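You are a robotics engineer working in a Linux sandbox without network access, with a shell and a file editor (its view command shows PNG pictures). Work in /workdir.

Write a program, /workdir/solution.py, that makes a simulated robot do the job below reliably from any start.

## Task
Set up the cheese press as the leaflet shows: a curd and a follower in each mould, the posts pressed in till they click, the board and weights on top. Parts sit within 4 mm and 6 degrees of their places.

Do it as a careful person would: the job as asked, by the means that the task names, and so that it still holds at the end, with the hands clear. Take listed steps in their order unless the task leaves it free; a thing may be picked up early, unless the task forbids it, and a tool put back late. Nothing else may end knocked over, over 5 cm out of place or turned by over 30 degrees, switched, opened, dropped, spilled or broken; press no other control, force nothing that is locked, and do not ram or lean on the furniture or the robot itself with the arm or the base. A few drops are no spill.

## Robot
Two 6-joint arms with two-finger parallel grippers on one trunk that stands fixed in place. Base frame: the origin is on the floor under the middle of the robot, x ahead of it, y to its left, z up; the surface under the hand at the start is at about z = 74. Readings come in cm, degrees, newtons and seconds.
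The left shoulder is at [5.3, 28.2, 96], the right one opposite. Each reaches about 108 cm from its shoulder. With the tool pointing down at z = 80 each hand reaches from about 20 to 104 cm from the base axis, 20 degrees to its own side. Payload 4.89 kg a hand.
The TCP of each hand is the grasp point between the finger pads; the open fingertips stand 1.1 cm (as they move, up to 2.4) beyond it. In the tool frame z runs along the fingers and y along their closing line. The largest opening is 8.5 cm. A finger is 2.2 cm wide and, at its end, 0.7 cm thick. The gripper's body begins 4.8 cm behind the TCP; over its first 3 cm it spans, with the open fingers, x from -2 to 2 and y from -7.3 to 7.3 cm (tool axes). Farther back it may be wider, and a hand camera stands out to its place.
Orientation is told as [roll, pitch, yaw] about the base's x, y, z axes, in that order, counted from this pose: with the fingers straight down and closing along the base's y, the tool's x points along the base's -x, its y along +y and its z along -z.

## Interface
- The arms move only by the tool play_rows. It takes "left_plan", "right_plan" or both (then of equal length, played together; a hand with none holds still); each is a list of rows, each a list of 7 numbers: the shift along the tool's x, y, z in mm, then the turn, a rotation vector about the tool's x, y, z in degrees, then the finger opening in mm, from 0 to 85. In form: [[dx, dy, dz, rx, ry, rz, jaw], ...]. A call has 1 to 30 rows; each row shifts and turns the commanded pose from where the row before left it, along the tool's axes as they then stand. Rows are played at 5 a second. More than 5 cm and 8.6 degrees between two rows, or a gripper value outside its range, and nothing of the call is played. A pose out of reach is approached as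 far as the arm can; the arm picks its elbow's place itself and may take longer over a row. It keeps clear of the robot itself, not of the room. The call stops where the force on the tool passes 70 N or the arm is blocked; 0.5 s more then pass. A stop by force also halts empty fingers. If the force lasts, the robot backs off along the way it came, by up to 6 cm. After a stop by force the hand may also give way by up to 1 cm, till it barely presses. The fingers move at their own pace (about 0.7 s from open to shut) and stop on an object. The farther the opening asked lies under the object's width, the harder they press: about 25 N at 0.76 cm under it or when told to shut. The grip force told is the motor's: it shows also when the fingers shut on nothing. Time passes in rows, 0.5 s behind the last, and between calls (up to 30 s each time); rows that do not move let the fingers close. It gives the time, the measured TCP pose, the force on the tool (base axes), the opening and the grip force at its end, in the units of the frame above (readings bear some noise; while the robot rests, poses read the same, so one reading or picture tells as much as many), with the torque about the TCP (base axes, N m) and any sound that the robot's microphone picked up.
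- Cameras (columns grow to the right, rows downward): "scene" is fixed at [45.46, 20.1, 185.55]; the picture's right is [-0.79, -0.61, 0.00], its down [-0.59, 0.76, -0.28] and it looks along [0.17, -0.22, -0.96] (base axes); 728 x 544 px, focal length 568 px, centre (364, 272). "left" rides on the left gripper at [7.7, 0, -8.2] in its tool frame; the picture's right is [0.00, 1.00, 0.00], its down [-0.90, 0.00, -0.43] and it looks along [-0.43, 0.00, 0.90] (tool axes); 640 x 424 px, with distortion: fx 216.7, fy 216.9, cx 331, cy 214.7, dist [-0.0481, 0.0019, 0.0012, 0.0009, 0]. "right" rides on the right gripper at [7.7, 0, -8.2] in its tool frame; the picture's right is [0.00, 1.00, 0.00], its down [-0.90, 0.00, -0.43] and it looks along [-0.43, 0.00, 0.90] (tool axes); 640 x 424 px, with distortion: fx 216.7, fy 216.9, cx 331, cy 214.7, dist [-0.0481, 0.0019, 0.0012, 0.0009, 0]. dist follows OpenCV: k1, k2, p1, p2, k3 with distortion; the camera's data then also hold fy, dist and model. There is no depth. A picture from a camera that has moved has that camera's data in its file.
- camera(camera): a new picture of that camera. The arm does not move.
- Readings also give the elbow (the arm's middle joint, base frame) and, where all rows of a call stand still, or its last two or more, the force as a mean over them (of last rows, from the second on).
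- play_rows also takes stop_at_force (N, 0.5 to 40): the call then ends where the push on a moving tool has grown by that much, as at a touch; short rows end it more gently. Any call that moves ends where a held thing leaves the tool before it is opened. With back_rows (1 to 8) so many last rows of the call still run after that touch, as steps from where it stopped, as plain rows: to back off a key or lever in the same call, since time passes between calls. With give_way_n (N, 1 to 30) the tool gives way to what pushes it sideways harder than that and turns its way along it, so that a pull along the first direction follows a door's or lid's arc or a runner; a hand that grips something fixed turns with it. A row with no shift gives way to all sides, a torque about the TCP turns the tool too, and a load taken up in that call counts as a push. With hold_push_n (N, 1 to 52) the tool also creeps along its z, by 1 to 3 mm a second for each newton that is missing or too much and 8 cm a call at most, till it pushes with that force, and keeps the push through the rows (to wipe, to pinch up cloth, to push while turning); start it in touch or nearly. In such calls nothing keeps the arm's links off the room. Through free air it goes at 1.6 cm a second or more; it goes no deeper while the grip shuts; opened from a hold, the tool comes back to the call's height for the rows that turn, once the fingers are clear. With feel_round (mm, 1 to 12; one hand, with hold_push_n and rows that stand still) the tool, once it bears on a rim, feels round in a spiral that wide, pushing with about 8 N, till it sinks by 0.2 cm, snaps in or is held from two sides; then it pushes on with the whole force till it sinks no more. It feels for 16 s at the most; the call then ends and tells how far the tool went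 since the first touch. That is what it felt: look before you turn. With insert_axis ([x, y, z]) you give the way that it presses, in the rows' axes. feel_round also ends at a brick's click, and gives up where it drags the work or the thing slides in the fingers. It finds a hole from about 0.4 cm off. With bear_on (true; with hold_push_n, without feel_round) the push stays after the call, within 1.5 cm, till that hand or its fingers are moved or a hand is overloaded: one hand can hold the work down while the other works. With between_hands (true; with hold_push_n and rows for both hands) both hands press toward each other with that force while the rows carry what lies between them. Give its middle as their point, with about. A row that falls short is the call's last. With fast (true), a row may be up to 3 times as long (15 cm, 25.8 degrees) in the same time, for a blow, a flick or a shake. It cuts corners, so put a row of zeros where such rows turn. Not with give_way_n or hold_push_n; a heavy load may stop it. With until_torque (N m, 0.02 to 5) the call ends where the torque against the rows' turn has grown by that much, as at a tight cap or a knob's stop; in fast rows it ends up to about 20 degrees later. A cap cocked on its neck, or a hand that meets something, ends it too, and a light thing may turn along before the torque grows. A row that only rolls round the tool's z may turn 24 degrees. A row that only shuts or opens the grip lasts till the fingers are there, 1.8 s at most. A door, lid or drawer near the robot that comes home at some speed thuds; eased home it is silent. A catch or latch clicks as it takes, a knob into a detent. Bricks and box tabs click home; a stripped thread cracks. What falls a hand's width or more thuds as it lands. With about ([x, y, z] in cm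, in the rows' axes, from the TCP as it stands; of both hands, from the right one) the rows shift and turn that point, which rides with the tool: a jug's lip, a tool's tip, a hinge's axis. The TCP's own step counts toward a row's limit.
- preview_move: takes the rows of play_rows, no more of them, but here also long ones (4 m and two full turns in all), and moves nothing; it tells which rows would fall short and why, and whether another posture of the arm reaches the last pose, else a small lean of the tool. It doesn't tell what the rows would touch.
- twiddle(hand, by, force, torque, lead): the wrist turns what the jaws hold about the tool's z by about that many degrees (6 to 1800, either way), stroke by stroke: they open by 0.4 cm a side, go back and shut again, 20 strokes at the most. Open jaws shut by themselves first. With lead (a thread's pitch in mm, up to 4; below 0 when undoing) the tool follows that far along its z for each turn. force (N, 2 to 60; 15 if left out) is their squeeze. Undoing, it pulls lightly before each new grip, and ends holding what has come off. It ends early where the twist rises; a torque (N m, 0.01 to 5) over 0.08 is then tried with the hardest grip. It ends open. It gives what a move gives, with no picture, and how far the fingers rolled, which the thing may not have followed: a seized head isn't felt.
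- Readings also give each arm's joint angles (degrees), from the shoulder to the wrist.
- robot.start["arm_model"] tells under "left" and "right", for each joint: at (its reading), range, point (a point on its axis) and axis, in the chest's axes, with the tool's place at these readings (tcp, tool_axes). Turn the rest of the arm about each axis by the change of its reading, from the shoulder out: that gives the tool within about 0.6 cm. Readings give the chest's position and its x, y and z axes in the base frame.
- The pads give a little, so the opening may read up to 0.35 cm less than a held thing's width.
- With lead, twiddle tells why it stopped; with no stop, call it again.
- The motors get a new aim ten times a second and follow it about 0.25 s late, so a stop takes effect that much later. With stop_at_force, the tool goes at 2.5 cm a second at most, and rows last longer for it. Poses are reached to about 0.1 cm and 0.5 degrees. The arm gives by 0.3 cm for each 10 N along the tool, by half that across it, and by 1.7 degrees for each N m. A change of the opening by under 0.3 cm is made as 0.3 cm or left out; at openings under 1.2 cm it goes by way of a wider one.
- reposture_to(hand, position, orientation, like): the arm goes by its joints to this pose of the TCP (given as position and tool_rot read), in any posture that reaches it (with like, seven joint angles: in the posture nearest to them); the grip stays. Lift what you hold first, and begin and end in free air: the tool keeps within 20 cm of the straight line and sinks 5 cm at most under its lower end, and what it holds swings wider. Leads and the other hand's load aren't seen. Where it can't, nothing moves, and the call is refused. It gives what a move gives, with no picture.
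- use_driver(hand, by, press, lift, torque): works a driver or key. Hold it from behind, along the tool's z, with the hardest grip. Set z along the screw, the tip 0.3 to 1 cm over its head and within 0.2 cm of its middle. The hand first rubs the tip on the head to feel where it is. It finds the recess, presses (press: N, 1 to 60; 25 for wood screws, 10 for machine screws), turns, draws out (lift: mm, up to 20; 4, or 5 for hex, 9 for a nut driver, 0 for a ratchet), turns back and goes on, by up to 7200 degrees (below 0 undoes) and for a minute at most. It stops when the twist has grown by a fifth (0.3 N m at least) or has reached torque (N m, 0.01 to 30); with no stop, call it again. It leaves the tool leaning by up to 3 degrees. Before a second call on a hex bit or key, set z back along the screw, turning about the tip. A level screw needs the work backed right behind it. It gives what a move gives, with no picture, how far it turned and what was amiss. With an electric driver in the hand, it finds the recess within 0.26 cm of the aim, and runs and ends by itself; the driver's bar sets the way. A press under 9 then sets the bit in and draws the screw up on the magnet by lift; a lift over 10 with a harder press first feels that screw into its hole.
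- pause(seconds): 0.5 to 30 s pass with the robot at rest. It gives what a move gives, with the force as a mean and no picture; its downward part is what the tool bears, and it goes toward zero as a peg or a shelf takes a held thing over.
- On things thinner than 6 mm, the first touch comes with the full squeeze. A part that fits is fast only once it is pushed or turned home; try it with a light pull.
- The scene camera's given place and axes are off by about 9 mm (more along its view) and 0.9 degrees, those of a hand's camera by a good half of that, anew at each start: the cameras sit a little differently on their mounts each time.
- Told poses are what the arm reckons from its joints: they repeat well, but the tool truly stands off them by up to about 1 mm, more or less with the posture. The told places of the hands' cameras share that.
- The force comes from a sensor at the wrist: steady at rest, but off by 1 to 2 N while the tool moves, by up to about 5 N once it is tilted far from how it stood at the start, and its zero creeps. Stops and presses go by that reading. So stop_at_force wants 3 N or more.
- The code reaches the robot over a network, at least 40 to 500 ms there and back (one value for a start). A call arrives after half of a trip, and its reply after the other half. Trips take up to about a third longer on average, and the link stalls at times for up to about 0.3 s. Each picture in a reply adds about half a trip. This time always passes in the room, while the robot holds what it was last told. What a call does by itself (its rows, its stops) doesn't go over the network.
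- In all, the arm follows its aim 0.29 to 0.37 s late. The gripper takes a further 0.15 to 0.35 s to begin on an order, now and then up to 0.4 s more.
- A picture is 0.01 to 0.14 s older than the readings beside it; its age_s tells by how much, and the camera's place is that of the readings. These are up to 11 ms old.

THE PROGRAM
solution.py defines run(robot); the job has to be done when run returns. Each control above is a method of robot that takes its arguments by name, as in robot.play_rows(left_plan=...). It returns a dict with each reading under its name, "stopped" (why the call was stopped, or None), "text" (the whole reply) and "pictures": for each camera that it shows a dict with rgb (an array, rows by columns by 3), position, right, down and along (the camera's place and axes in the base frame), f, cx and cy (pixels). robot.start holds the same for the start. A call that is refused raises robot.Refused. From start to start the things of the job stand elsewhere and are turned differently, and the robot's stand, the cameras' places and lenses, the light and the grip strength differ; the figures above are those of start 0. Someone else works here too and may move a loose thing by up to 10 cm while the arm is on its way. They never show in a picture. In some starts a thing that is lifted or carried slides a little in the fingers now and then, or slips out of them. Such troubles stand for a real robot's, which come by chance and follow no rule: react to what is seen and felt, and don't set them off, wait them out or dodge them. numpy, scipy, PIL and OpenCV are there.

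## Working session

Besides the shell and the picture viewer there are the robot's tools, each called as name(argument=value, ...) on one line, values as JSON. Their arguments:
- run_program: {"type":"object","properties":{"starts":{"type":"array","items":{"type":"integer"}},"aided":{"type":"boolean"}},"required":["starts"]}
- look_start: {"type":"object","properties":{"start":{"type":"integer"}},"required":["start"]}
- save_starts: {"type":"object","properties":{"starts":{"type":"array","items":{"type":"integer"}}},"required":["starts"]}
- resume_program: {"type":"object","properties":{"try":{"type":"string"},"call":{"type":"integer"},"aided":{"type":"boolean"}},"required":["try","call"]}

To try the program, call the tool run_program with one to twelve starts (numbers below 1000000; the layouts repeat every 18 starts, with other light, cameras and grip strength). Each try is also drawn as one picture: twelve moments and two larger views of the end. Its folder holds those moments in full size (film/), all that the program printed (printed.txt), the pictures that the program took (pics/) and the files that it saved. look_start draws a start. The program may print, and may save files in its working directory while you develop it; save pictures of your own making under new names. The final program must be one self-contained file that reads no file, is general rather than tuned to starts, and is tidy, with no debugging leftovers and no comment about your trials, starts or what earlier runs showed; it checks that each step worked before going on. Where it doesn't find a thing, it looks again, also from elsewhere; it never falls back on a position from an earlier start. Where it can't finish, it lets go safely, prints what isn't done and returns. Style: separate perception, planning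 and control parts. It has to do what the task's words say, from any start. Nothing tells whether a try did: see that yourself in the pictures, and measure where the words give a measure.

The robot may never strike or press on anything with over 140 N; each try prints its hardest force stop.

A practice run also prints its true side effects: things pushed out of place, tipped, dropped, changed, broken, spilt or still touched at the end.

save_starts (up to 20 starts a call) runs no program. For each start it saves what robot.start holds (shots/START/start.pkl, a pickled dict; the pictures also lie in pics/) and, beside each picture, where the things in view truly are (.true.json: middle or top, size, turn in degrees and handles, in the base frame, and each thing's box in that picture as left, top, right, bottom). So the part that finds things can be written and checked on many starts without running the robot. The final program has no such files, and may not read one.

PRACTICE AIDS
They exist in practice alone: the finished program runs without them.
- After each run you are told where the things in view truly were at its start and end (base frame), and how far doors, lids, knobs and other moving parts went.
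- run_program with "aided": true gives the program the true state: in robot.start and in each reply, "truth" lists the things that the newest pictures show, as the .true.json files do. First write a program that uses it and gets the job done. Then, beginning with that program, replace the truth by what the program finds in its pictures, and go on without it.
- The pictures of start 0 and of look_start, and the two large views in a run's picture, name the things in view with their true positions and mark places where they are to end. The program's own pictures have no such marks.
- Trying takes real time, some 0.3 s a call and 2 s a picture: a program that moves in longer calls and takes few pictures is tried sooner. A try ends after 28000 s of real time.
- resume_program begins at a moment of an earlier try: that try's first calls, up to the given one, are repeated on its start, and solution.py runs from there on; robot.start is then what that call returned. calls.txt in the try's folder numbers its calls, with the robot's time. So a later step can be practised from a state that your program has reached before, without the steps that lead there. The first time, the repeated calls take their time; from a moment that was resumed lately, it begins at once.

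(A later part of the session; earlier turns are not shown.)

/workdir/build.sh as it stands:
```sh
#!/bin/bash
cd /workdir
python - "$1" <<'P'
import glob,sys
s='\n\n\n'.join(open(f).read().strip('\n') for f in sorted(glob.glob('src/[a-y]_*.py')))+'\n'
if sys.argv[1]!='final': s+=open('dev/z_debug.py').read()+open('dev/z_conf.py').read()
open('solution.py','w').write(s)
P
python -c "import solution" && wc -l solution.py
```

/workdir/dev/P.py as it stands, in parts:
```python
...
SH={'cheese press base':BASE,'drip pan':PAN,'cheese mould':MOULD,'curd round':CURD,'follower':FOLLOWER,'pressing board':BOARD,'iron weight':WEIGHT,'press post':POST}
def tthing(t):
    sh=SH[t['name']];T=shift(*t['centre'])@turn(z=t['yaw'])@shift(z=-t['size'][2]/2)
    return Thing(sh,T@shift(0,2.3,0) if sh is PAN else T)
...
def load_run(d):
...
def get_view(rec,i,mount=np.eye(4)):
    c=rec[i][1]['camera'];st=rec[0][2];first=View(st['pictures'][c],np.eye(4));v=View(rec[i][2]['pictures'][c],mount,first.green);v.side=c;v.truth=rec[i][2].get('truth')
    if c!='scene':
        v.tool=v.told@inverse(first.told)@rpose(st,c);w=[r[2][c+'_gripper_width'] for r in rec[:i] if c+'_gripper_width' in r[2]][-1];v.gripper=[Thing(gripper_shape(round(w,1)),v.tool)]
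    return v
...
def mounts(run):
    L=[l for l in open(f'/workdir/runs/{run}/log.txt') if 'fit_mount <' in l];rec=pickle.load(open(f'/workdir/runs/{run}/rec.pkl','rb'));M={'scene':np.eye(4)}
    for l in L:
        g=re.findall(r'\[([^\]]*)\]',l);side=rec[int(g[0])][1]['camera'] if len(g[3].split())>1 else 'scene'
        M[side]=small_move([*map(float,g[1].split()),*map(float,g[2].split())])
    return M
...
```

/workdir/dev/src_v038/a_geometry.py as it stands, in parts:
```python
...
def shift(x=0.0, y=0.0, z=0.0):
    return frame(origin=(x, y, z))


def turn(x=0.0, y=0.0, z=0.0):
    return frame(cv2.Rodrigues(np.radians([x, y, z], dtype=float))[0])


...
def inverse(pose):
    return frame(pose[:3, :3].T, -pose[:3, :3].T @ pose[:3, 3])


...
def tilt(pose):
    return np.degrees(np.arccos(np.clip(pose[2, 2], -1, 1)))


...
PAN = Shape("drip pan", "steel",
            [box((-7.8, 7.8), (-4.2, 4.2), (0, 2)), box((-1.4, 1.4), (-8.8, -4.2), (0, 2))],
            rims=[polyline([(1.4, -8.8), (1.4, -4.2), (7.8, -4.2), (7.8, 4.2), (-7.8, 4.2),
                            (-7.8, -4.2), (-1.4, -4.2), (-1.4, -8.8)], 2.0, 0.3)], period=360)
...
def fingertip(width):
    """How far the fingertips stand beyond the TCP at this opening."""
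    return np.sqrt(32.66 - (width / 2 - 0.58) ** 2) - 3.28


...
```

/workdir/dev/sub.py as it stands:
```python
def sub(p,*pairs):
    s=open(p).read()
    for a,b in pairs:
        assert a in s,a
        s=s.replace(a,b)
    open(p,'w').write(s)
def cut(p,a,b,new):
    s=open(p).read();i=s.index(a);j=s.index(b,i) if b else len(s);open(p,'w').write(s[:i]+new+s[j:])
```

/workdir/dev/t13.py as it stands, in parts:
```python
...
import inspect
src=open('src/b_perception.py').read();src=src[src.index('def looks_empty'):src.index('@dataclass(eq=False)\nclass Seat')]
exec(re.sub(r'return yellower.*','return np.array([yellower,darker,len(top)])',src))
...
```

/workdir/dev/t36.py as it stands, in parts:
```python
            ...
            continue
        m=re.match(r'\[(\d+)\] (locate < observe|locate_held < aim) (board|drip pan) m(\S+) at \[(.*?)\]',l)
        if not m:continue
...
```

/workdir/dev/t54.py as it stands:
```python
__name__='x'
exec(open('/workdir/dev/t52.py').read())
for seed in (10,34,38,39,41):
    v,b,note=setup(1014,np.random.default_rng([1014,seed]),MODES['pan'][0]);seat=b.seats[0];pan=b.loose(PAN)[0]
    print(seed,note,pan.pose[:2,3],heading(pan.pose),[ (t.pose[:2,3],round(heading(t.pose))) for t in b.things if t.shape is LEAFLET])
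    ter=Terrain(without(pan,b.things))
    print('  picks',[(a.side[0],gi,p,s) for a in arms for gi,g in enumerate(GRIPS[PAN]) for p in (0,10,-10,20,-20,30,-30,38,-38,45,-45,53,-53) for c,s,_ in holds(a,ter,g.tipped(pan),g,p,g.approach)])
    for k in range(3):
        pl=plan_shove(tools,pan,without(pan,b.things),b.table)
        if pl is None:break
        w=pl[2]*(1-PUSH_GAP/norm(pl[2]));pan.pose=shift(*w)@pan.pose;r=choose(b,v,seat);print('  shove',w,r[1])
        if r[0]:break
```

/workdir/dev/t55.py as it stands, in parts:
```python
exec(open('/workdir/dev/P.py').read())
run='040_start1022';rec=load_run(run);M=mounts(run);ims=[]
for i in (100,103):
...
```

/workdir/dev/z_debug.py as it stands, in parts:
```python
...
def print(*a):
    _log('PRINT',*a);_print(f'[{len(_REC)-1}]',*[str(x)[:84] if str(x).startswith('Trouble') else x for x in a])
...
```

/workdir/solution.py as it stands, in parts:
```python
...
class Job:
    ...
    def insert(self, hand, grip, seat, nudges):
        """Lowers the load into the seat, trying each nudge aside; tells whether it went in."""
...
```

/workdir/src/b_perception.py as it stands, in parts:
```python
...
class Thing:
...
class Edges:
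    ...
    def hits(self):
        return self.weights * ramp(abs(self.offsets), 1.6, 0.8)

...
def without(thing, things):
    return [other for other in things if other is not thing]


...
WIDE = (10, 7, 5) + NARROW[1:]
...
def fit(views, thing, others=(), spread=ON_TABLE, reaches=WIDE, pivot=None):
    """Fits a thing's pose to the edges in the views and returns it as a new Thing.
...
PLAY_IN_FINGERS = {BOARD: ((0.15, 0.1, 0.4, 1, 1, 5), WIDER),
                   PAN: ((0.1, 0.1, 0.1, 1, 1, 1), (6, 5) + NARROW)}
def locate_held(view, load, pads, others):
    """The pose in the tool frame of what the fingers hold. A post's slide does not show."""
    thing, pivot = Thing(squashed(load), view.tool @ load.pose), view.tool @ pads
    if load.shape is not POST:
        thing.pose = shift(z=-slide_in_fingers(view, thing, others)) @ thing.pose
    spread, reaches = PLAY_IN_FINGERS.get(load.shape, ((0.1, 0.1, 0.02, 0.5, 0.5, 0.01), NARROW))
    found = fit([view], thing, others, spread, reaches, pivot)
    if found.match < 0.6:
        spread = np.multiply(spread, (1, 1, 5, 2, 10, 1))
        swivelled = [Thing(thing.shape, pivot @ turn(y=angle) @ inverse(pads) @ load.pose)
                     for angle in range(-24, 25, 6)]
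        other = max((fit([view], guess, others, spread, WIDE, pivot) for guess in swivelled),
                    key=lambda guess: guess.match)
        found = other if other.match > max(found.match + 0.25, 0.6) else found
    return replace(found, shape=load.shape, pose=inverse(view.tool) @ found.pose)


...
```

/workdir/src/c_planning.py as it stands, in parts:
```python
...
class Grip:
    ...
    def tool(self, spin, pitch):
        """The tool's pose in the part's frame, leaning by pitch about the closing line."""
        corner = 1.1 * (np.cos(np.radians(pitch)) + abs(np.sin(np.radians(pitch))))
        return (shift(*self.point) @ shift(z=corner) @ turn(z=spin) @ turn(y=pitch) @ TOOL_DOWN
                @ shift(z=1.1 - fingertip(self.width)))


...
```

View /workdir/pics/a.png

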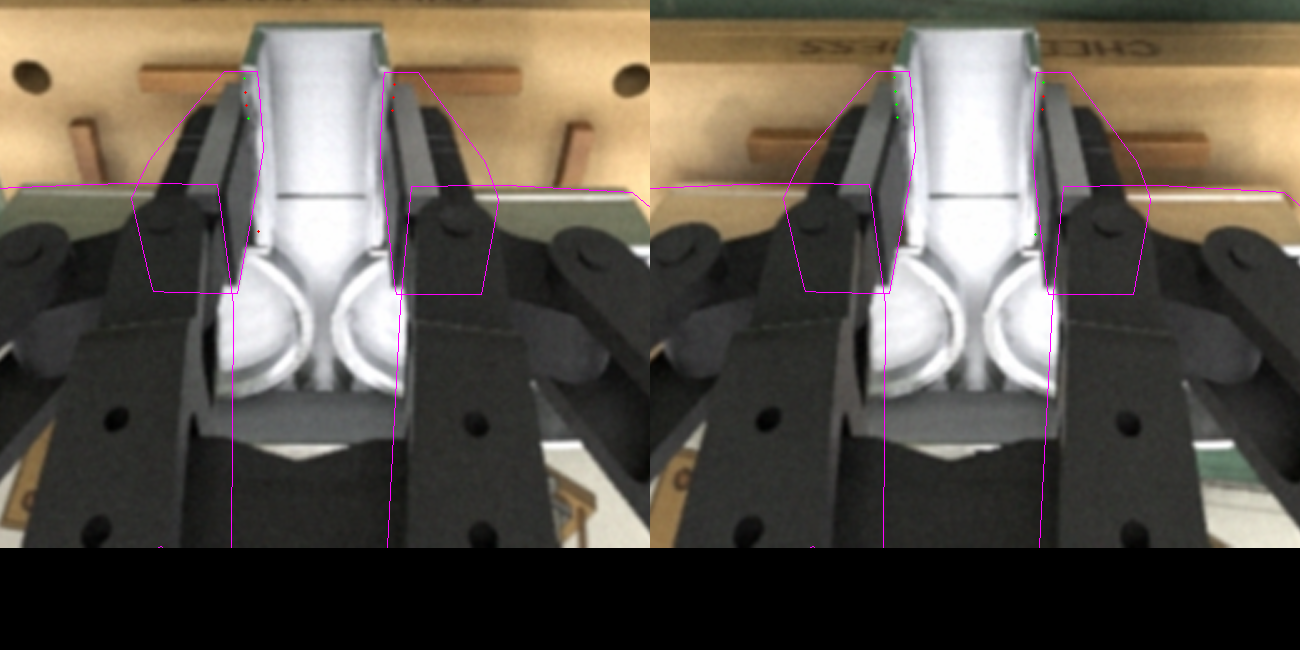

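```bash
cd /workdir && sed -i "1d; s/read())/read().split(\"if __name__\")[0])/" dev/t54.py && (python dev/t54.py > /tmp/a.txt 2>&1 &) ; cat > dev/t56.py <<'E'
exec(open('/workdir/dev/P.py').read())
for f in sorted(glob.glob('runs/0[234]*/log.txt')):
    run=f.split('/')[1];hits=[]
    for l in open(f):
        if 'locate_held <' in l and 'ERR' in l:
            g=re.findall(r'\[([^\]]*)\]',l);rot=np.array(g[-1].split(),float)
            if abs(rot[1])>4:hits.append((int(g[0]),l))
    for i,l in hits: print(run,re.sub(r' at \[[^\]]*\] h\S+','',l.strip()).replace('locate_held < aim ','')[:150])
run='040_start1022';rec=load_run(run);M=mounts(run)
v=get_view(rec,103,M['right']);T=[tthing(t) for t in v.truth if t['name'] in SH];pan=[t for t in T if t.shape is PAN][0]
pads=shift(z=fingertip(2.8)-.9);pivot=v.tool@pads
for a in range(-24,25,6):
    r=fit([v],Thing(PAN,pivot@turn(y=a)@inverse(pivot)@pan.pose),without(pan,T),np.multiply(PLAY_IN_FINGERS[PAN][0],(1,1,5,2,10,1)),WIDE,pivot);print(a,round(tilt(r.pose),1),round(r.match,2),round(r.shown))
E
python dev/t56.py | tail -45; sleep 45; cat /tmp/a.txt
```

```text
021_start6 [365] post m0.93 t96.3 ERR [ 0.06 -0.05  0.14] tilt 90 shift [ 0.29 -0.15 -1.04] rot [ 0.73 -6.06 -0.08]
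030_start327 [376] curd m0.62 t85.5 ERR [ 0.52 -0.02  0.05] tilt 92 shift [0.2  0.15 0.22] rot [-0.05 -4.47  0.  ]
040_start1022 [103] drip pan m0.85 t9.7 ERR [-0.04 -0.04  0.82] tilt 0 dyaw 0.1 shift [-0.1  -0.06 -1.18] rot [-0.23 -9.88 -0.09]
-24 24.5 0.5 8
-18 19.4 0.49 8
-12 10.0 0.93 18
-6 4.2 0.68 9
0 1.1 0.55 8
6 2.9 0.53 8
12 10.7 0.33 8
18 15.3 0.37 24
24 20.5 0.15 7
10 drip pan by -5.7,3.9 [ 94.88 -17.23] -79.95285782787695 [(array([111.59,  12.95]), 1)]
  picks []
  shove [ 5.64 -2.05  0.  ] 4
34 drip pan by -3.8,-5.4 [ 97.22 -26.5 ] -73.0595672303295 [(array([111.96,  12.98]), 1)]
  picks []
  shove [ 5.85 -5.46  0.  ] 4
38 drip pan by -4.2,2.2 [ 96.44 -18.93] -82.24572983088179 [(array([111.64,  13.01]), 1)]
  picks []
  shove [ 5.55 -2.27  0.  ] 4
39 drip pan by 4.8,2.1 [105.75 -18.7 ] -80.93154377089701 [(array([111.87,  13.25]), 1)]
  picks []
  shove [3.11 2.52 0.  ] 7
41 drip pan by -7.2,3.3 [ 93.78 -17.87] -88.58045558984465 [(array([111.91,  12.88]), 1)]
  picks []
  shove [ 7.03 -3.83  0.  ] 4
```

```bash
cd /workdir && python - <<'E'
import sys; sys.path.insert(0,'dev')
from sub import *
sub('src/b_perception.py',('''        found = other if other.match > max(found.match + 0.25, 0.6) else found
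''','''        if other.shown > 40 and other.match > max(found.match + 0.25, 0.6):
            found = other
'''))
E
./build.sh final && awk 'length>100{print FILENAME": "FNR}' solution.py; grep -n -i -E "truth|debug|TEST |open\(|pickle|trial" solution.py; md5sum solution.py; diff dev/solution_v038.py solution.py
```

```text
2197 solution.py
1680:    """Moves one arm and keeps its latest readings."""
0d4604ee67ae750cdcd86d8a5a7cfe67  solution.py
1016c1016,1017
<         found = other if other.match > max(found.match + 0.25, 0.6) else found
---
>         if other.shown > 40 and other.match > max(found.match + 0.25, 0.6):
>             found = other
1210c1211,1214
<         """Places on the bare table where a thing could be set down, turned in various ways."""
---
>         """Places on the bare table where a thing could be set down, turned in various ways.
> 
>         A coarse grid of them comes first, from the robot outwards, and then those in between.
>         """
1219,1220c1223,1225
<         spots = [resting(thing.shape, attitude, at)
<                  for at in chart.points[::16, ::16][bare[::16, ::16] > 0] for attitude in ways]
---
>         cells = sorted(map(tuple, 8 * np.argwhere(bare[::8, ::8])), key=lambda cell: (
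>             any(np.mod(cell, 16)), norm(chart.points[cell][:2] - (55, 0))))
>         spots = [resting(thing.shape, way, chart.points[cell]) for cell in cells for way in ways]
1243a1249
>         self.reach = self.upper + self.fore + np.hypot(self.knuckle, self.tool_length)
1401a1408,1413
>     cant: float = 0.0       # the hand's lean across a wall, which lets it reach farther
> 
>     def tipped(self, thing):
>         """The thing as it lies once the shut fingers have turned its wall in line with them."""
>         pivot = shift(*self.point)
>         return replace(thing, pose=thing.pose @ pivot @ turn(x=-self.cant) @ inverse(pivot))
1412c1424,1426
<           Grip((0, -6.5, 0.25), 2.8, 5.0, 3.8, spins=(90, 270), cost=3)],
---
>           Grip((0, -6.5, 0.25), 2.8, 5.0, 3.8, spins=(90, 270), cost=3),
>           *(Grip((0, PAN_WALL_Y, 0.85), 0.28, 1.9, 1.3, spins=(0, 180), cost=8, cant=cant)
>             for cant in (12, 22))],
1442c1456
<         return Thing(self.thing.shape, inverse(self.pick) @ self.thing.pose)
---
>         return Thing(self.thing.shape, inverse(self.pick) @ self.grip.tipped(self.thing).pose)
1493c1507
<             picks = list(holds(arm, terrain, thing, grip, pitch, grip.approach))
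---
>             picks = list(holds(arm, terrain, grip.tipped(thing), grip, pitch, grip.approach))
1514a1529,1534
> def can_take(arm, terrain, thing):
>     ways = product(grips(thing.shape, thing.pose), PITCHES, (1, -1))
>     return any(any(holds(arm, terrain, grip.tipped(thing), grip, sign * lean, grip.approach))
>                for grip, lean, sign in ways)
> 
> 
1516c1536,1539
<     """The best of the spots at which to set a thing down and take it anew, or None."""
---
>     """A good one of the spots at which to set a thing down and take it anew, or None."""
>     takers = {arm: tool for arm, tool in tools.items() if can_take(arm, terrain, thing)}
>     spots = [spot for spot in spots
>              if any(norm(spot[:3, 3] - arm.shoulder) < arm.reach for arm in takers)]
1518,1521c1541,1544
<     for spot in sorted(spots, key=lambda spot: norm(spot[:2, 3] - (55, 0)))[:60]:
<         onward = plan_transfer(tools, Thing(thing.shape, spot), goal, terrain)
<         first = onward and plan_transfer(tools, thing, spot, terrain)
<         if first:
---
>     for tried, spot in enumerate(spots[:800]):
>         first = plan_transfer(takers, thing, spot, terrain)
>         onward = first and plan_transfer(tools, Thing(thing.shape, spot), goal, terrain)
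>         if onward:
1523c1546
<         if len(options) == 8:
---
>         if len(options) == 8 or (options and tried > 200):
1772c1795
<             self.load = Thing(thing.shape, inverse(self.pose) @ thing.pose)
---
>             self.load = Thing(thing.shape, inverse(self.pose) @ grip.tipped(thing).pose)
```

run_program(starts=[2001,2002,2003,2004,2005,2006,2007,2008,2009,2010,2011,2012])

```text
start 2001: the program ran to its end; ended at 778 s after 429 calls; force stops 0; side effects: none; picture: runs/041_start2001/film.png
truly, at the start (base frame, cm): cheese press base middle [69.1, -4.5, 75.8], turned -90.0 degrees; drip pan middle [81.7, -42.0, 75.0], turned 85.0 degrees; cheese mould middle [78.2, -25.1, 77.3], turned -92.0 degrees; curd round middle [67.9, -52.8, 76.0], turned 148.0 degrees; follower middle [55.1, -52.1, 76.9], turned -111.0 degrees; cheese mould middle [67.5, -23.9, 77.3], turned -51.0 degrees; curd round middle [48.7, -33.7, 76.4], turned -41.0 degrees; follower middle [49.6, -41.8, 76.9], turned 105.0 degrees; pressing board middle [63.5, 22.0, 76.4], turned -90.0 degrees; iron weight middle [52.1, 4.7, 75.3], turned 120.0 degrees; iron weight middle [54.8, 39.0, 75.3], turned 78.0 degrees; iron weight middle [49.4, -7.8, 75.3], turned 59.0 degrees; press post middle [75.2, 28.8, 83.1], turned -75.0 degrees; press post middle [76.4, 24.0, 83.1], turned -75.0 degrees; press post middle [77.7, 19.2, 83.1], turned -75.0 degrees; press post middle [79.0, 14.3, 83.1], turned -75.0 degrees
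truly, at the end (base frame, cm): cheese press base middle [69.1, -4.5, 75.8], turned -90.0 degrees; drip pan middle [66.8, -4.6, 78.0], turned -90.0 degrees; cheese mould middle [69.1, -0.7, 80.7], turned -46.0 degrees; cheese mould middle [69.2, -8.3, 80.7], turned -49.0 degrees; pressing board middle [69.0, -4.4, 90.0], turned -90.0 degrees; iron weight middle [68.9, -4.4, 90.3], turned 119.0 degrees; iron weight middle [68.9, -10.5, 90.3], turned 79.0 degrees; iron weight middle [68.9, 1.6, 90.3], turned 15.0 degrees; press post middle [73.6, -14.3, 83.6], turned -60.0 degrees; press post middle [64.6, 5.3, 83.6], turned -76.0 degrees; press post middle [64.6, -14.3, 83.6], turned -75.0 degrees; press post middle [73.6, 5.3, 83.6], turned -46.0 degrees
Trouble: a move was stopped in row 7 (left hand): the held thing left the tool; the commanded pose is now the measured one.
The cheese press is set up.

start 2002: the program ran to its end; ended at 817 s after 408 calls; force stops 0; side effects: none; picture: runs/041_start2002/film.png
truly, at the start (base frame, cm): cheese press base middle [65.3, 2.2, 75.8], turned -176.0 degrees; drip pan middle [89.1, -36.4, 75.0], turned 4.0 degrees; cheese mould middle [87.9, -1.4, 77.3], turned 97.0 degrees; curd round middle [76.8, -13.8, 76.0], turned 25.0 degrees; follower middle [67.9, -35.8, 76.9], turned -172.0 degrees; cheese mould middle [77.0, -50.1, 77.3], turned -169.0 degrees; curd round middle [70.1, -24.4, 76.0], turned 178.0 degrees; follower middle [57.7, -37.0, 76.9], turned -27.0 degrees; pressing board middle [68.5, 27.0, 76.4], turned -90.0 degrees; iron weight middle [56.3, 38.6, 75.3], turned -109.0 degrees; iron weight middle [53.7, 20.7, 75.3], turned -136.0 degrees; iron weight middle [83.3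, 8.4, 75.3], turned 85.0 degrees; press post middle [80.7, 32.6, 83.1], turned -75.0 degrees; press post middle [82.0, 27.8, 83.1], turned -75.0 degrees; press post middle [83.3, 22.9, 83.1], turned -75.0 degrees; press post middle [84.6, 18.1, 83.1], turned -75.0 degrees
truly, at the end (base frame, cm): cheese press base middle [65.3, 2.2, 75.8], turned -176.0 degrees; drip pan middle [65.2, 4.5, 78.0], turned -176.0 degrees; cheese mould middle [61.6, 1.8, 80.7], turned 99.0 degrees; follower middle [69.1, 2.5, 84.7], turned -168.0 degrees; cheese mould middle [69.1, 2.5, 80.7], turned -164.0 degrees; follower middle [61.6, 1.8, 84.7], turned -22.0 degrees; pressing board middle [65.3, 2.2, 90.0], turned -176.0 degrees; iron weight middle [71.3, 2.5, 90.3], turned -118.0 degrees; iron weight middle [65.3, 2.1, 90.3], turned -134.0 degrees; iron weight middle [59.2, 1.8, 90.3], turned -121.0 degrees; press post middle [75.4, -1.6, 83.6], turned -53.0 degrees; press post middle [55.2, 6.1, 83.6], turned -86.0 degrees; press post middle [55.8, -2.9, 83.6], turned -55.0 degrees; press post middle [74.8, 7.4, 83.6], turned -42.0 degrees
Trouble: the mould is not where it was seen.
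The cheese press is set up.

start 2003: the program ran to its end; ended at 886 s after 489 calls; force stops 0; side effects: none; picture: runs/041_start2003/film.png
truly, at the start (base frame, cm): cheese press base middle [73.3, 7.5, 75.8], turned 171.0 degrees; drip pan middle [94.4, -28.6, 75.0], turned 38.0 degrees; cheese mould middle [54.4, 3.9, 77.3], turned -56.0 degrees; curd round middle [51.1, -12.1, 76.5], turned -10.0 degrees; follower middle [81.6, -11.6, 76.9], turned 55.0 degrees; cheese mould middle [67.4, -26.7, 77.3], turned 66.0 degrees; curd round middle [67.9, -9.6, 76.0], turned -39.0 degrees; follower middle [68.1, -50.0, 76.9], turned 65.0 degrees; pressing board middle [68.9, 34.7, 76.4], turned -93.0 degrees; iron weight middle [93.5, 40.1, 75.3], turned -163.0 degrees; iron weight middle [52.7, 14.2, 75.3], turned -26.0 degrees; iron weight middle [57.0, 25.4, 75.3], turned 92.0 degrees; press post middle [81.4, 43.8, 83.1], turned -92.0 degrees; press post middle [81.2, 38.8, 83.1], turned -92.0 degrees; press post middle [81.1, 33.8, 83.1], turned -92.0 degrees; press post middle [80.9, 28.9, 83.1], turned -92.0 degrees
truly, at the end (base frame, cm): cheese press base middle [73.3, 7.4, 75.8], turned 170.0 degrees; drip pan middle [73.8, 9.7, 78.0], turned 170.0 degrees; cheese mould middle [77.1, 6.8, 80.7], turned -56.0 degrees; follower middle [77.1, 6.8, 84.7], turned 53.0 degrees; cheese mould middle [69.6, 8.1, 80.7], turned 83.0 degrees; follower middle [69.5, 8.1, 84.7], turned 69.0 degrees; pressing board middle [73.4, 7.5, 90.0], turned -10.0 degrees; iron weight middle [67.4, 8.6, 90.3], turned -174.0 degrees; iron weight middle [73.5, 7.6, 90.3], turned -30.0 degrees; iron weight middle [79.4, 6.5, 90.3], turned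 84.0 degrees; press post middle [82.2, 1.4, 83.6], turned -40.0 degrees; press post middle [64.4, 13.5, 83.6], turned -51.0 degrees; press post middle [62.9, 4.6, 83.6], turned -102.0 degrees; press post middle [83.7, 10.3, 83.6], turned -54.0 degrees
Trouble: the drip pan is not where it was seen.
Trouble: a move was stopped in row 5 (right hand): the held thing left the tool; the commanded pose is now the measured one.
The cheese press is set up.

start 2004: the program ran to its end; ended at 822 s after 423 calls; force stops 0; side effects: none; picture: runs/041_start2004/film.png
truly, at the start (base frame, cm): cheese press base middle [81.2, 3.9, 75.8], turned -96.0 degrees; drip pan middle [98.6, -21.2, 75.0], turned -82.0 degrees; cheese mould middle [95.4, -5.2, 77.3], turned 92.0 degrees; curd round middle [68.0, -28.2, 76.0], turned 165.0 degrees; follower middle [81.2, -39.4, 76.9], turned 165.0 degrees; cheese mould middle [85.6, -24.7, 77.3], turned 65.0 degrees; curd round middle [71.8, -36.7, 76.0], turned 84.0 degrees; follower middle [90.9, -36.7, 76.9], turned -175.0 degrees; pressing board middle [79.6, 41.4, 76.4], turned -90.0 degrees; iron weight middle [65.2, 28.2, 75.3], turned -4.0 degrees; iron weight middle [64.9, 0.2, 75.3], turned -21.0 degrees; iron weight middle [66.0, 18.9, 75.3], turned 151.0 degrees; press post middle [93.2, 42.9, 83.1], turned -86.0 degrees; press post middle [93.5, 37.9, 83.1], turned -86.0 degrees; press post middle [93.9, 32.9, 83.1], turned -86.0 degrees; press post middle [94.2, 28.0, 83.1], turned -86.0 degrees
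truly, at the end (base frame, cm): cheese press base middle [81.3, 3.9, 75.8], turned -96.0 degrees; drip pan middle [79.0, 4.1, 78.0], turned -96.0 degrees; cheese mould middle [80.9, 0.2, 80.7], turned 133.0 degrees; follower middle [80.9, 0.2, 84.7], turned 171.0 degrees; cheese mould middle [81.7, 7.8, 80.7], turned 90.0 degrees; follower middle [81.7, 7.9, 84.7], turned -174.0 degrees; pressing board middle [81.2, 3.9, 90.0], turned -96.0 degrees; iron weight middle [80.6, -2.1, 90.3], turned -14.0 degrees; iron weight middle [81.2, 4.0, 90.3], turned -46.0 degrees; iron weight middle [81.8, 10.0, 90.3], turned 98.0 degrees; press post middle [86.7, 13.2, 83.6], turned -81.0 degrees; press post middle [84.7, -6.3, 83.6], turned -62.0 degrees; press post middle [77.8, 14.1, 83.6], turned -68.0 degrees; press post middle [75.8, -5.4, 83.6], turned -102.0 degrees
Trouble: a move was stopped in row 13 (right hand): the held thing left the tool; the commanded pose is now the measured one.
The cheese press is set up.

start 2005: the program ran to its end; ended at 859 s after 421 calls; force stops 0; side effects: none; picture: runs/041_start2005/film.png
truly, at the start (base frame, cm): cheese press base middle [64.4, -0.1, 75.8], turned 174.0 degrees; drip pan middle [72.5, -27.8, 75.0], turned -76.0 degrees; cheese mould middle [56.5, -20.0, 77.3], turned -22.0 degrees; curd round middle [44.2, -27.4, 76.8], turned 95.0 degrees; follower middle [50.6, -44.6, 76.9], turned -108.0 degrees; cheese mould middle [67.1, -43.6, 77.3], turned -18.0 degrees; curd round middle [44.4, -9.4, 76.0], turned -142.0 degrees; follower middle [58.8, -30.1, 76.9], turned -172.0 degrees; pressing board middle [63.5, 22.0, 76.4], turned -87.0 degrees; iron weight middle [44.4, 45.9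, 75.3], turned -99.0 degrees; iron weight middle [44.0, 36.4, 75.3], turned 94.0 degrees; iron weight middle [46.7, 21.2, 75.3], turned 132.0 degrees; press post middle [76.0, 30.0, 83.1], turned -91.0 degrees; press post middle [76.0, 25.0, 83.1], turned -91.0 degrees; press post middle [75.9, 20.0, 83.1], turned -91.0 degrees; press post middle [75.8, 15.0, 83.1], turned -91.0 degrees
truly, at the end (base frame, cm): cheese press base middle [64.4, -0.2, 75.8], turned 174.0 degrees; drip pan middle [64.7, 2.1, 78.0], turned 174.0 degrees; cheese mould middle [68.4, -0.7, 80.7], turned -14.0 degrees; follower middle [60.8, 0.2, 84.7], turned -100.0 degrees; cheese mould middle [60.7, 0.2, 80.7], turned -10.0 degrees; follower middle [68.4, -0.6, 84.7], turned -151.0 degrees; pressing board middle [64.5, -0.2, 90.0], turned -6.0 degrees; iron weight middle [58.4, 0.4, 90.3], turned -104.0 degrees; iron weight middle [70.5, -0.9, 90.3], turned 86.0 degrees; iron weight middle [64.5, -0.2, 90.3], turned 126.0 degrees; press post middle [73.7, -5.6, 83.6], turned -96.0 degrees; press post middle [74.7, 3.3, 83.6], turned -49.0 degrees; press post middle [54.2, -3.6, 83.6], turned -96.0 degrees; press post middle [55.2, 5.3, 83.6], turned -51.0 degrees
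Trouble: the curd is not where it was seen.
The cheese press is set up.

start 2006: the program ran to its end; ended at 704 s after 378 calls; force stops 0; side effects: none; picture: runs/041_start2006/film.png
truly, at the start (base frame, cm): cheese press base middle [68.8, -6.2, 75.8], turned 69.0 degrees; drip pan middle [86.1, -32.3, 75.0], turned -77.0 degrees; cheese mould middle [67.8, -26.3, 77.3], turned -65.0 degrees; curd round middle [49.3, -19.7, 76.8], turned 42.0 degrees; follower middle [59.2, -45.0, 76.9], turned 4.0 degrees; cheese mould middle [69.9, -37.9, 77.3], turned -124.0 degrees; curd round middle [64.1, -54.9, 76.0], turned -137.0 degrees; follower middle [51.3, -40.3, 76.9], turned -88.0 degrees; pressing board middle [60.9, 24.8, 76.4], turned -90.0 degrees; iron weight middle [49.3, 14.3, 75.3], turned -110.0 degrees; iron weight middle [61.8, 46.4, 75.3], turned 28.0 degrees; iron weight middle [52.0, -8.9, 75.3], turned 139.0 degrees; press post middle [80.0, 32.1, 83.1], turned -108.0 degrees; press post middle [78.4, 27.3, 83.1], turned -108.0 degrees; press post middle [76.9, 22.6, 83.1], turned -108.0 degrees; press post middle [75.3, 17.8, 83.1], turned -108.0 degrees
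truly, at the end (base frame, cm): cheese press base middle [68.8, -6.2, 75.8], turned 69.0 degrees; drip pan middle [70.9, -7.0, 78.0], turned 69.0 degrees; cheese mould middle [70.2, -2.6, 80.7], turned -58.0 degrees; follower middle [67.5, -9.6, 84.7], turned 13.0 degrees; cheese mould middle [67.5, -9.6, 80.7], turned -97.0 degrees; pressing board middle [68.8, -6.3, 90.0], turned -111.0 degrees; iron weight middle [66.7, -11.9, 90.3], turned -87.0 degrees; iron weight middle [71.1, -0.6, 90.3], turned 83.0 degrees; iron weight middle [68.8, -6.3, 90.3], turned 150.0 degrees; press post middle [76.5, 1.3, 83.6], turned 174.0 degrees; press post middle [68.1, 4.5, 83.6], turned 173.0 degrees; press post middle [61.1, -13.8, 83.6], turned -126.0 degrees; press post middle [69.5, -17.0, 83.6], turned -66.0 degrees
The cheese press is set up.

start 2007: the program ran to its end; ended at 786 s after 426 calls; force stops 0; side effects: none; picture: runs/041_start2007/film.png
truly, at the start (base frame, cm): cheese press base middle [72.7, -0.4, 75.8], turned -110.0 degrees; drip pan middle [73.5, -26.9, 75.0], turned 170.0 degrees; cheese mould middle [56.6, 8.4, 77.3], turned -92.0 degrees; curd round middle [47.5, -38.1, 76.0], turned -144.0 degrees; follower middle [60.5, -19.8, 76.9], turned -5.0 degrees; cheese mould middle [53.1, -51.6, 77.3], turned 87.0 degrees; curd round middle [49.8, -22.6, 76.8], turned -139.0 degrees; follower middle [63.1, -39.4, 76.9], turned -81.0 degrees; pressing board middle [63.5, 27.0, 76.4], turned -90.0 degrees; iron weight middle [84.7, 37.7, 75.3], turned -114.0 degrees; iron weight middle [54.5, 44.3, 75.3], turned 163.0 degrees; iron weight middle [50.9, 17.0, 75.3], turned 57.0 degrees; press post middle [75.8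, 35.7, 83.1], turned -90.0 degrees; press post middle [75.8, 30.7, 83.1], turned -90.0 degrees; press post middle [75.7, 25.7, 83.1], turned -90.0 degrees; press post middle [75.7, 20.7, 83.1], turned -90.0 degrees
truly, at the end (base frame, cm): cheese press base middle [72.7, -0.4, 75.8], turned -110.0 degrees; drip pan middle [70.5, 0.4, 78.0], turned -110.0 degrees; cheese mould middle [74.0, 3.1, 80.7], turned -99.0 degrees; cheese mould middle [71.3, -4.0, 80.7], turned 127.0 degrees; follower middle [71.3, -4.0, 84.7], turned -70.0 degrees; pressing board middle [72.7, -0.3, 90.0], turned -110.0 degrees; iron weight middle [70.6, -6.1, 90.3], turned -56.0 degrees; iron weight middle [74.8, 5.3, 90.3], turned -146.0 degrees; iron weight middle [72.6, -0.3, 90.3], turned 50.0 degrees; press post middle [65.1, -8.0, 83.6], turned -96.0 degrees; press post middle [71.9, 10.4, 83.6], turned -51.0 degrees; press post middle [73.5, -11.1, 83.6], turned -50.0 degrees; press post middle [80.3, 7.3, 83.6], turned -34.0 degrees
Trouble: a move was stopped in row 5 (left hand): the held thing left the tool; the commanded pose is now the measured one.
The cheese press is set up.

start 2008: the program ran to its end; ended at 1004 s after 479 calls; force stops 0; side effects: none; picture: runs/041_start2008/film.png
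truly, at the start (base frame, cm): cheese press base middle [81.0, -0.4, 75.8], turned 90.0 degrees; drip pan middle [80.7, -27.2, 75.0], turned 169.0 degrees; cheese mould middle [57.4, -45.0, 77.3], turned -80.0 degrees; curd round middle [58.8, -1.6, 76.0], turned 64.0 degrees; follower middle [56.0, -34.0, 76.9], turned 85.0 degrees; cheese mould middle [81.0, -44.0, 77.3], turned 20.0 degrees; curd round middle [64.6, -26.1, 76.6], turned 155.0 degrees; follower middle [67.0, -44.2, 76.9], turned -97.0 degrees; pressing board middle [77.9, 32.2, 76.4], turned 97.0 degrees; iron weight middle [60.5, 42.2, 75.3], turned 159.0 degrees; iron weight middle [61.9, 7.6, 75.3], turned 171.0 degrees; iron weight middle [58.7, 29.0, 75.3], turned -163.0 degrees; press post middle [91.1, 36.8, 83.1], turned -91.0 degrees; press post middle [91.1, 31.8, 83.1], turned -91.0 degrees; press post middle [91.0, 26.8, 83.1], turned -91.0 degrees; press post middle [90.9, 21.8, 83.1], turned -91.0 degrees
truly, at the end (base frame, cm): cheese press base middle [81.0, -0.4, 75.8], turned 90.0 degrees; drip pan middle [83.3, -0.4, 78.0], turned 90.0 degrees; cheese mould middle [80.9, 3.5, 80.7], turned -55.0 degrees; follower middle [81.0, -4.1, 84.7], turned 84.0 degrees; cheese mould middle [80.9, -4.1, 80.7], turned 48.0 degrees; follower middle [81.0, 3.4, 84.7], turned -85.0 degrees; pressing board middle [81.0, -0.4, 90.0], turned 90.0 degrees; iron weight middle [81.0, 5.7, 90.3], turned 64.0 degrees; iron weight middle [80.9, -6.5, 90.3], turned -79.0 degrees; iron weight middle [80.9, -0.4, 90.3], turned -164.0 degrees; press post middle [85.5, -10.2, 83.6], turned -62.0 degrees; press post middle [85.5, 9.4, 83.6], turned -28.0 degrees; press post middle [76.5, -10.2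, 83.6], turned -74.0 degrees; press post middle [76.5, 9.4, 83.6], turned -104.0 degrees
Trouble: a move was stopped in row 11 (right hand): the held thing left the tool; the commanded pose is now the measured one.
The cheese press is set up.

start 2009: the program ran to its end; ended at 724 s after 381 calls; force stops 0; side effects: none; picture: runs/041_start2009/film.png
truly, at the start (base frame, cm): cheese press base middle [76.4, -16.3, 75.8], turned 98.0 degrees; drip pan middle [88.0, -49.3, 75.0], turned 120.0 degrees; cheese mould middle [70.6, -34.5, 77.3], turned 98.0 degrees; curd round middle [60.9, -11.6, 76.0], turned -125.0 degrees; follower middle [54.9, -54.1, 76.9], turned -40.0 degrees; cheese mould middle [68.1, -48.1, 77.3], turned -86.0 degrees; curd round middle [59.4, -21.9, 76.0], turned 88.0 degrees; follower middle [73.4, -66.0, 76.9], turned 110.0 degrees; pressing board middle [70.0, 13.4, 76.4], turned -100.0 degrees; iron weight middle [54.7, 19.7, 75.3], turned -83.0 degrees; iron weight middle [67.1, 34.4, 75.3], turned 101.0 degrees; iron weight middle [55.3, 1.0, 75.3], turned 27.0 degrees; press post middle [83.7, 22.3, 83.1], turned -91.0 degrees; press post middle [83.6, 17.3, 83.1], turned -91.0 degrees; press post middle [83.5, 12.3, 83.1], turned -91.0 degrees; press post middle [83.4, 7.3, 83.1], turned -91.0 degrees
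truly, at the end (base frame, cm): cheese press base middle [76.4, -16.3, 75.8], turned 98.0 degrees; drip pan middle [78.7, -16.0, 78.0], turned 98.0 degrees; cheese mould middle [75.8, -12.5, 80.7], turned 62.0 degrees; cheese mould middle [77.0, -20.0, 80.7], turned -62.0 degrees; follower middle [75.8, -12.6, 84.7], turned 117.0 degrees; pressing board middle [76.5, -16.4, 90.0], turned -82.0 degrees; iron weight middle [77.4, -22.4, 90.3], turned -32.0 degrees; iron weight middle [75.6, -10.5, 90.3], turned 19.0 degrees; iron weight middle [76.4, -16.4, 90.3], turned 50.0 degrees; press post middle [79.4, -6.0, 83.6], turned -83.0 degrees; press post middle [70.5, -7.3, 83.6], turned -96.0 degrees; press post middle [73.3, -26.7, 83.6], turned -97.0 degrees; press post middle [82.3, -25.4, 83.6], turned -112.0 degrees
The cheese press is set up.

start 2010: the program ran to its end; ended at 694 s after 384 calls; force stops 0; side effects: none; picture: runs/041_start2010/film.png
truly, at the start (base frame, cm): cheese press base middle [75.2, 5.1, 75.8], turned -11.0 degrees; drip pan middle [84.4, -33.3, 75.0], turned 111.0 degrees; cheese mould middle [54.2, 7.0, 77.3], turned 140.0 degrees; curd round middle [75.6, -12.3, 76.0], turned 138.0 degrees; follower middle [65.7, -30.4, 76.9], turned 132.0 degrees; cheese mould middle [67.0, -47.0, 77.3], turned -150.0 degrees; curd round middle [54.2, -30.9, 76.0], turned 177.0 degrees; follower middle [56.4, -44.6, 76.9], turned 80.0 degrees; pressing board middle [68.0, 31.0, 76.4], turned -90.0 degrees; iron weight middle [54.6, 33.9, 75.3], turned 158.0 degrees; iron weight middle [57.2, 25.0, 75.3], turned 0.0 degrees; iron weight middle [77.3, 49.4, 75.3], turned 166.0 degrees; press post middle [86.3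, 36.4, 83.1], turned -99.0 degrees; press post middle [85.6, 31.4, 83.1], turned -99.0 degrees; press post middle [84.8, 26.5, 83.1], turned -99.0 degrees; press post middle [84.1, 21.5, 83.1], turned -99.0 degrees
truly, at the end (base frame, cm): cheese press base middle [75.2, 5.1, 75.8], turned -11.0 degrees; drip pan middle [74.8, 2.8, 78.0], turned -11.0 degrees; cheese mould middle [78.9, 4.3, 80.7], turned 146.0 degrees; follower middle [78.9, 4.3, 84.7], turned 135.0 degrees; cheese mould middle [71.4, 5.9, 80.7], turned -133.0 degrees; follower middle [71.4, 5.9, 84.7], turned 86.0 degrees; pressing board middle [75.2, 5.2, 90.0], turned -11.0 degrees; iron weight middle [69.2, 6.4, 90.3], turned 147.0 degrees; iron weight middle [75.2, 5.1, 90.3], turned 4.0 degrees; iron weight middle [81.1, 4.0, 90.3], turned 155.0 degrees; press post middle [84.0, -1.1, 83.6], turned -70.0 degrees; press post middle [64.8, 2.5, 83.6], turned -101.0 degrees; press post middle [66.4, 11.4, 83.6], turned -56.0 degrees; press post middle [85.7, 7.7, 83.6], turned -55.0 degrees
The cheese press is set up.

start 2011: the program ran to its end; ended at 792 s after 421 calls; force stops 0; side effects: none; picture: runs/041_start2011/film.png
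truly, at the start (base frame, cm): cheese press base middle [73.9, -5.1, 75.8], turned -93.0 degrees; drip pan middle [83.2, -41.3, 75.0], turned 29.0 degrees; cheese mould middle [57.0, 5.7, 77.3], turned -174.0 degrees; curd round middle [51.3, -17.7, 76.6], turned -51.0 degrees; follower middle [58.0, -42.3, 76.9], turned 113.0 degrees; cheese mould middle [78.0, -24.7, 77.3], turned 123.0 degrees; curd round middle [66.6, -37.0, 76.0], turned -161.0 degrees; follower middle [64.5, -57.0, 76.9], turned 143.0 degrees; pressing board middle [68.5, 22.0, 76.4], turned -90.0 degrees; iron weight middle [91.5, 33.3, 75.3], turned -113.0 degrees; iron weight middle [61.6, -8.3, 75.3], turned 178.0 degrees; iron weight middle [55.5, 31.3, 75.3], turned 146.0 degrees; press post middle [82.9, 27.2, 83.1], turned -102.0 degrees; press post middle [81.9, 22.3, 83.1], turned -102.0 degrees; press post middle [80.9, 17.4, 83.1], turned -102.0 degrees; press post middle [79.9, 12.5, 83.1], turned -102.0 degrees
truly, at the end (base frame, cm): cheese press base middle [73.9, -5.1, 75.8], turned -93.0 degrees; drip pan middle [71.6, -5.0, 78.0], turned -93.0 degrees; cheese mould middle [73.8, -8.9, 80.7], turned -174.0 degrees; follower middle [73.8, -8.9, 84.7], turned 123.0 degrees; cheese mould middle [74.0, -1.2, 80.7], turned 167.0 degrees; follower middle [74.0, -1.2, 84.7], turned 153.0 degrees; pressing board middle [73.9, -5.1, 90.0], turned -93.0 degrees; iron weight middle [74.3, 1.0, 90.3], turned 151.0 degrees; iron weight middle [73.6, -11.2, 90.3], turned -109.0 degrees; iron weight middle [73.8, -5.1, 90.3], turned 143.0 degrees; press post middle [79.0, 4.4, 83.6], turned -48.0 degrees; press post middle [68.9, -14.7, 83.6], turned -61.0 degrees; press post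 middle [70.0, 4.9, 83.6], turned -110.0 degrees; press post middle [77.9, -15.2, 83.6], turned -122.0 degrees
Trouble: the follower is not where it was seen.
The cheese press is set up.

start 2012: the program ran to its end; ended at 729 s after 395 calls; force stops 0; side effects: none; picture: runs/041_start2012/film.png
truly, at the start (base frame, cm): cheese press base middle [90.9, -11.4, 75.8], turned -83.0 degrees; drip pan middle [103.2, -49.1, 75.0], turned 80.0 degrees; cheese mould middle [76.7, -8.0, 77.3], turned 107.0 degrees; curd round middle [79.4, -44.0, 76.0], turned -103.0 degrees; follower middle [91.5, -31.1, 76.9], turned 56.0 degrees; cheese mould middle [67.2, -50.2, 77.3], turned -103.0 degrees; curd round middle [68.6, -30.1, 76.8], turned 96.0 degrees; follower middle [89.8, -56.2, 76.9], turned 86.0 degrees; pressing board middle [78.2, 17.2, 76.4], turned -95.0 degrees; iron weight middle [65.4, 6.9, 75.3], turned 71.0 degrees; iron weight middle [64.0, -2.0, 75.3], turned -23.0 degrees; iron weight middle [66.6, -13.7, 75.3], turned -35.0 degrees; press post middle [90.5, 26.1, 83.1], turned -86.0 degrees; press post middle [90.9, 21.1, 83.1], turned -86.0 degrees; press post middle [91.2, 16.1, 83.1], turned -86.0 degrees; press post middle [91.6, 11.1, 83.1], turned -86.0 degrees
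truly, at the end (base frame, cm): cheese press base middle [90.9, -11.5, 75.8], turned -83.0 degrees; drip pan middle [88.6, -11.8, 78.0], turned -84.0 degrees; cheese mould middle [91.2, -15.4, 80.7], turned 100.0 degrees; follower middle [91.1, -15.3, 84.7], turned 63.0 degrees; cheese mould middle [90.5, -7.7, 80.7], turned -34.0 degrees; follower middle [90.4, -7.7, 84.7], turned 92.0 degrees; pressing board middle [90.8, -11.5, 90.0], turned -83.0 degrees; iron weight middle [90.8, -11.5, 90.3], turned 92.0 degrees; iron weight middle [91.5, -17.5, 90.3], turned 14.0 degrees; iron weight middle [90.2, -5.4, 90.3], turned -165.0 degrees; press post middle [87.5, -21.7, 83.6], turned -70.0 degrees; press post middle [85.3, -2.2, 83.6], turned -98.0 degrees; press post middle [94.2, -1.2, 83.6], turned -113.0 degrees; press post middle [96.5, -20.7, 83.6], turned -98.0 degrees
The cheese press is set up.
```

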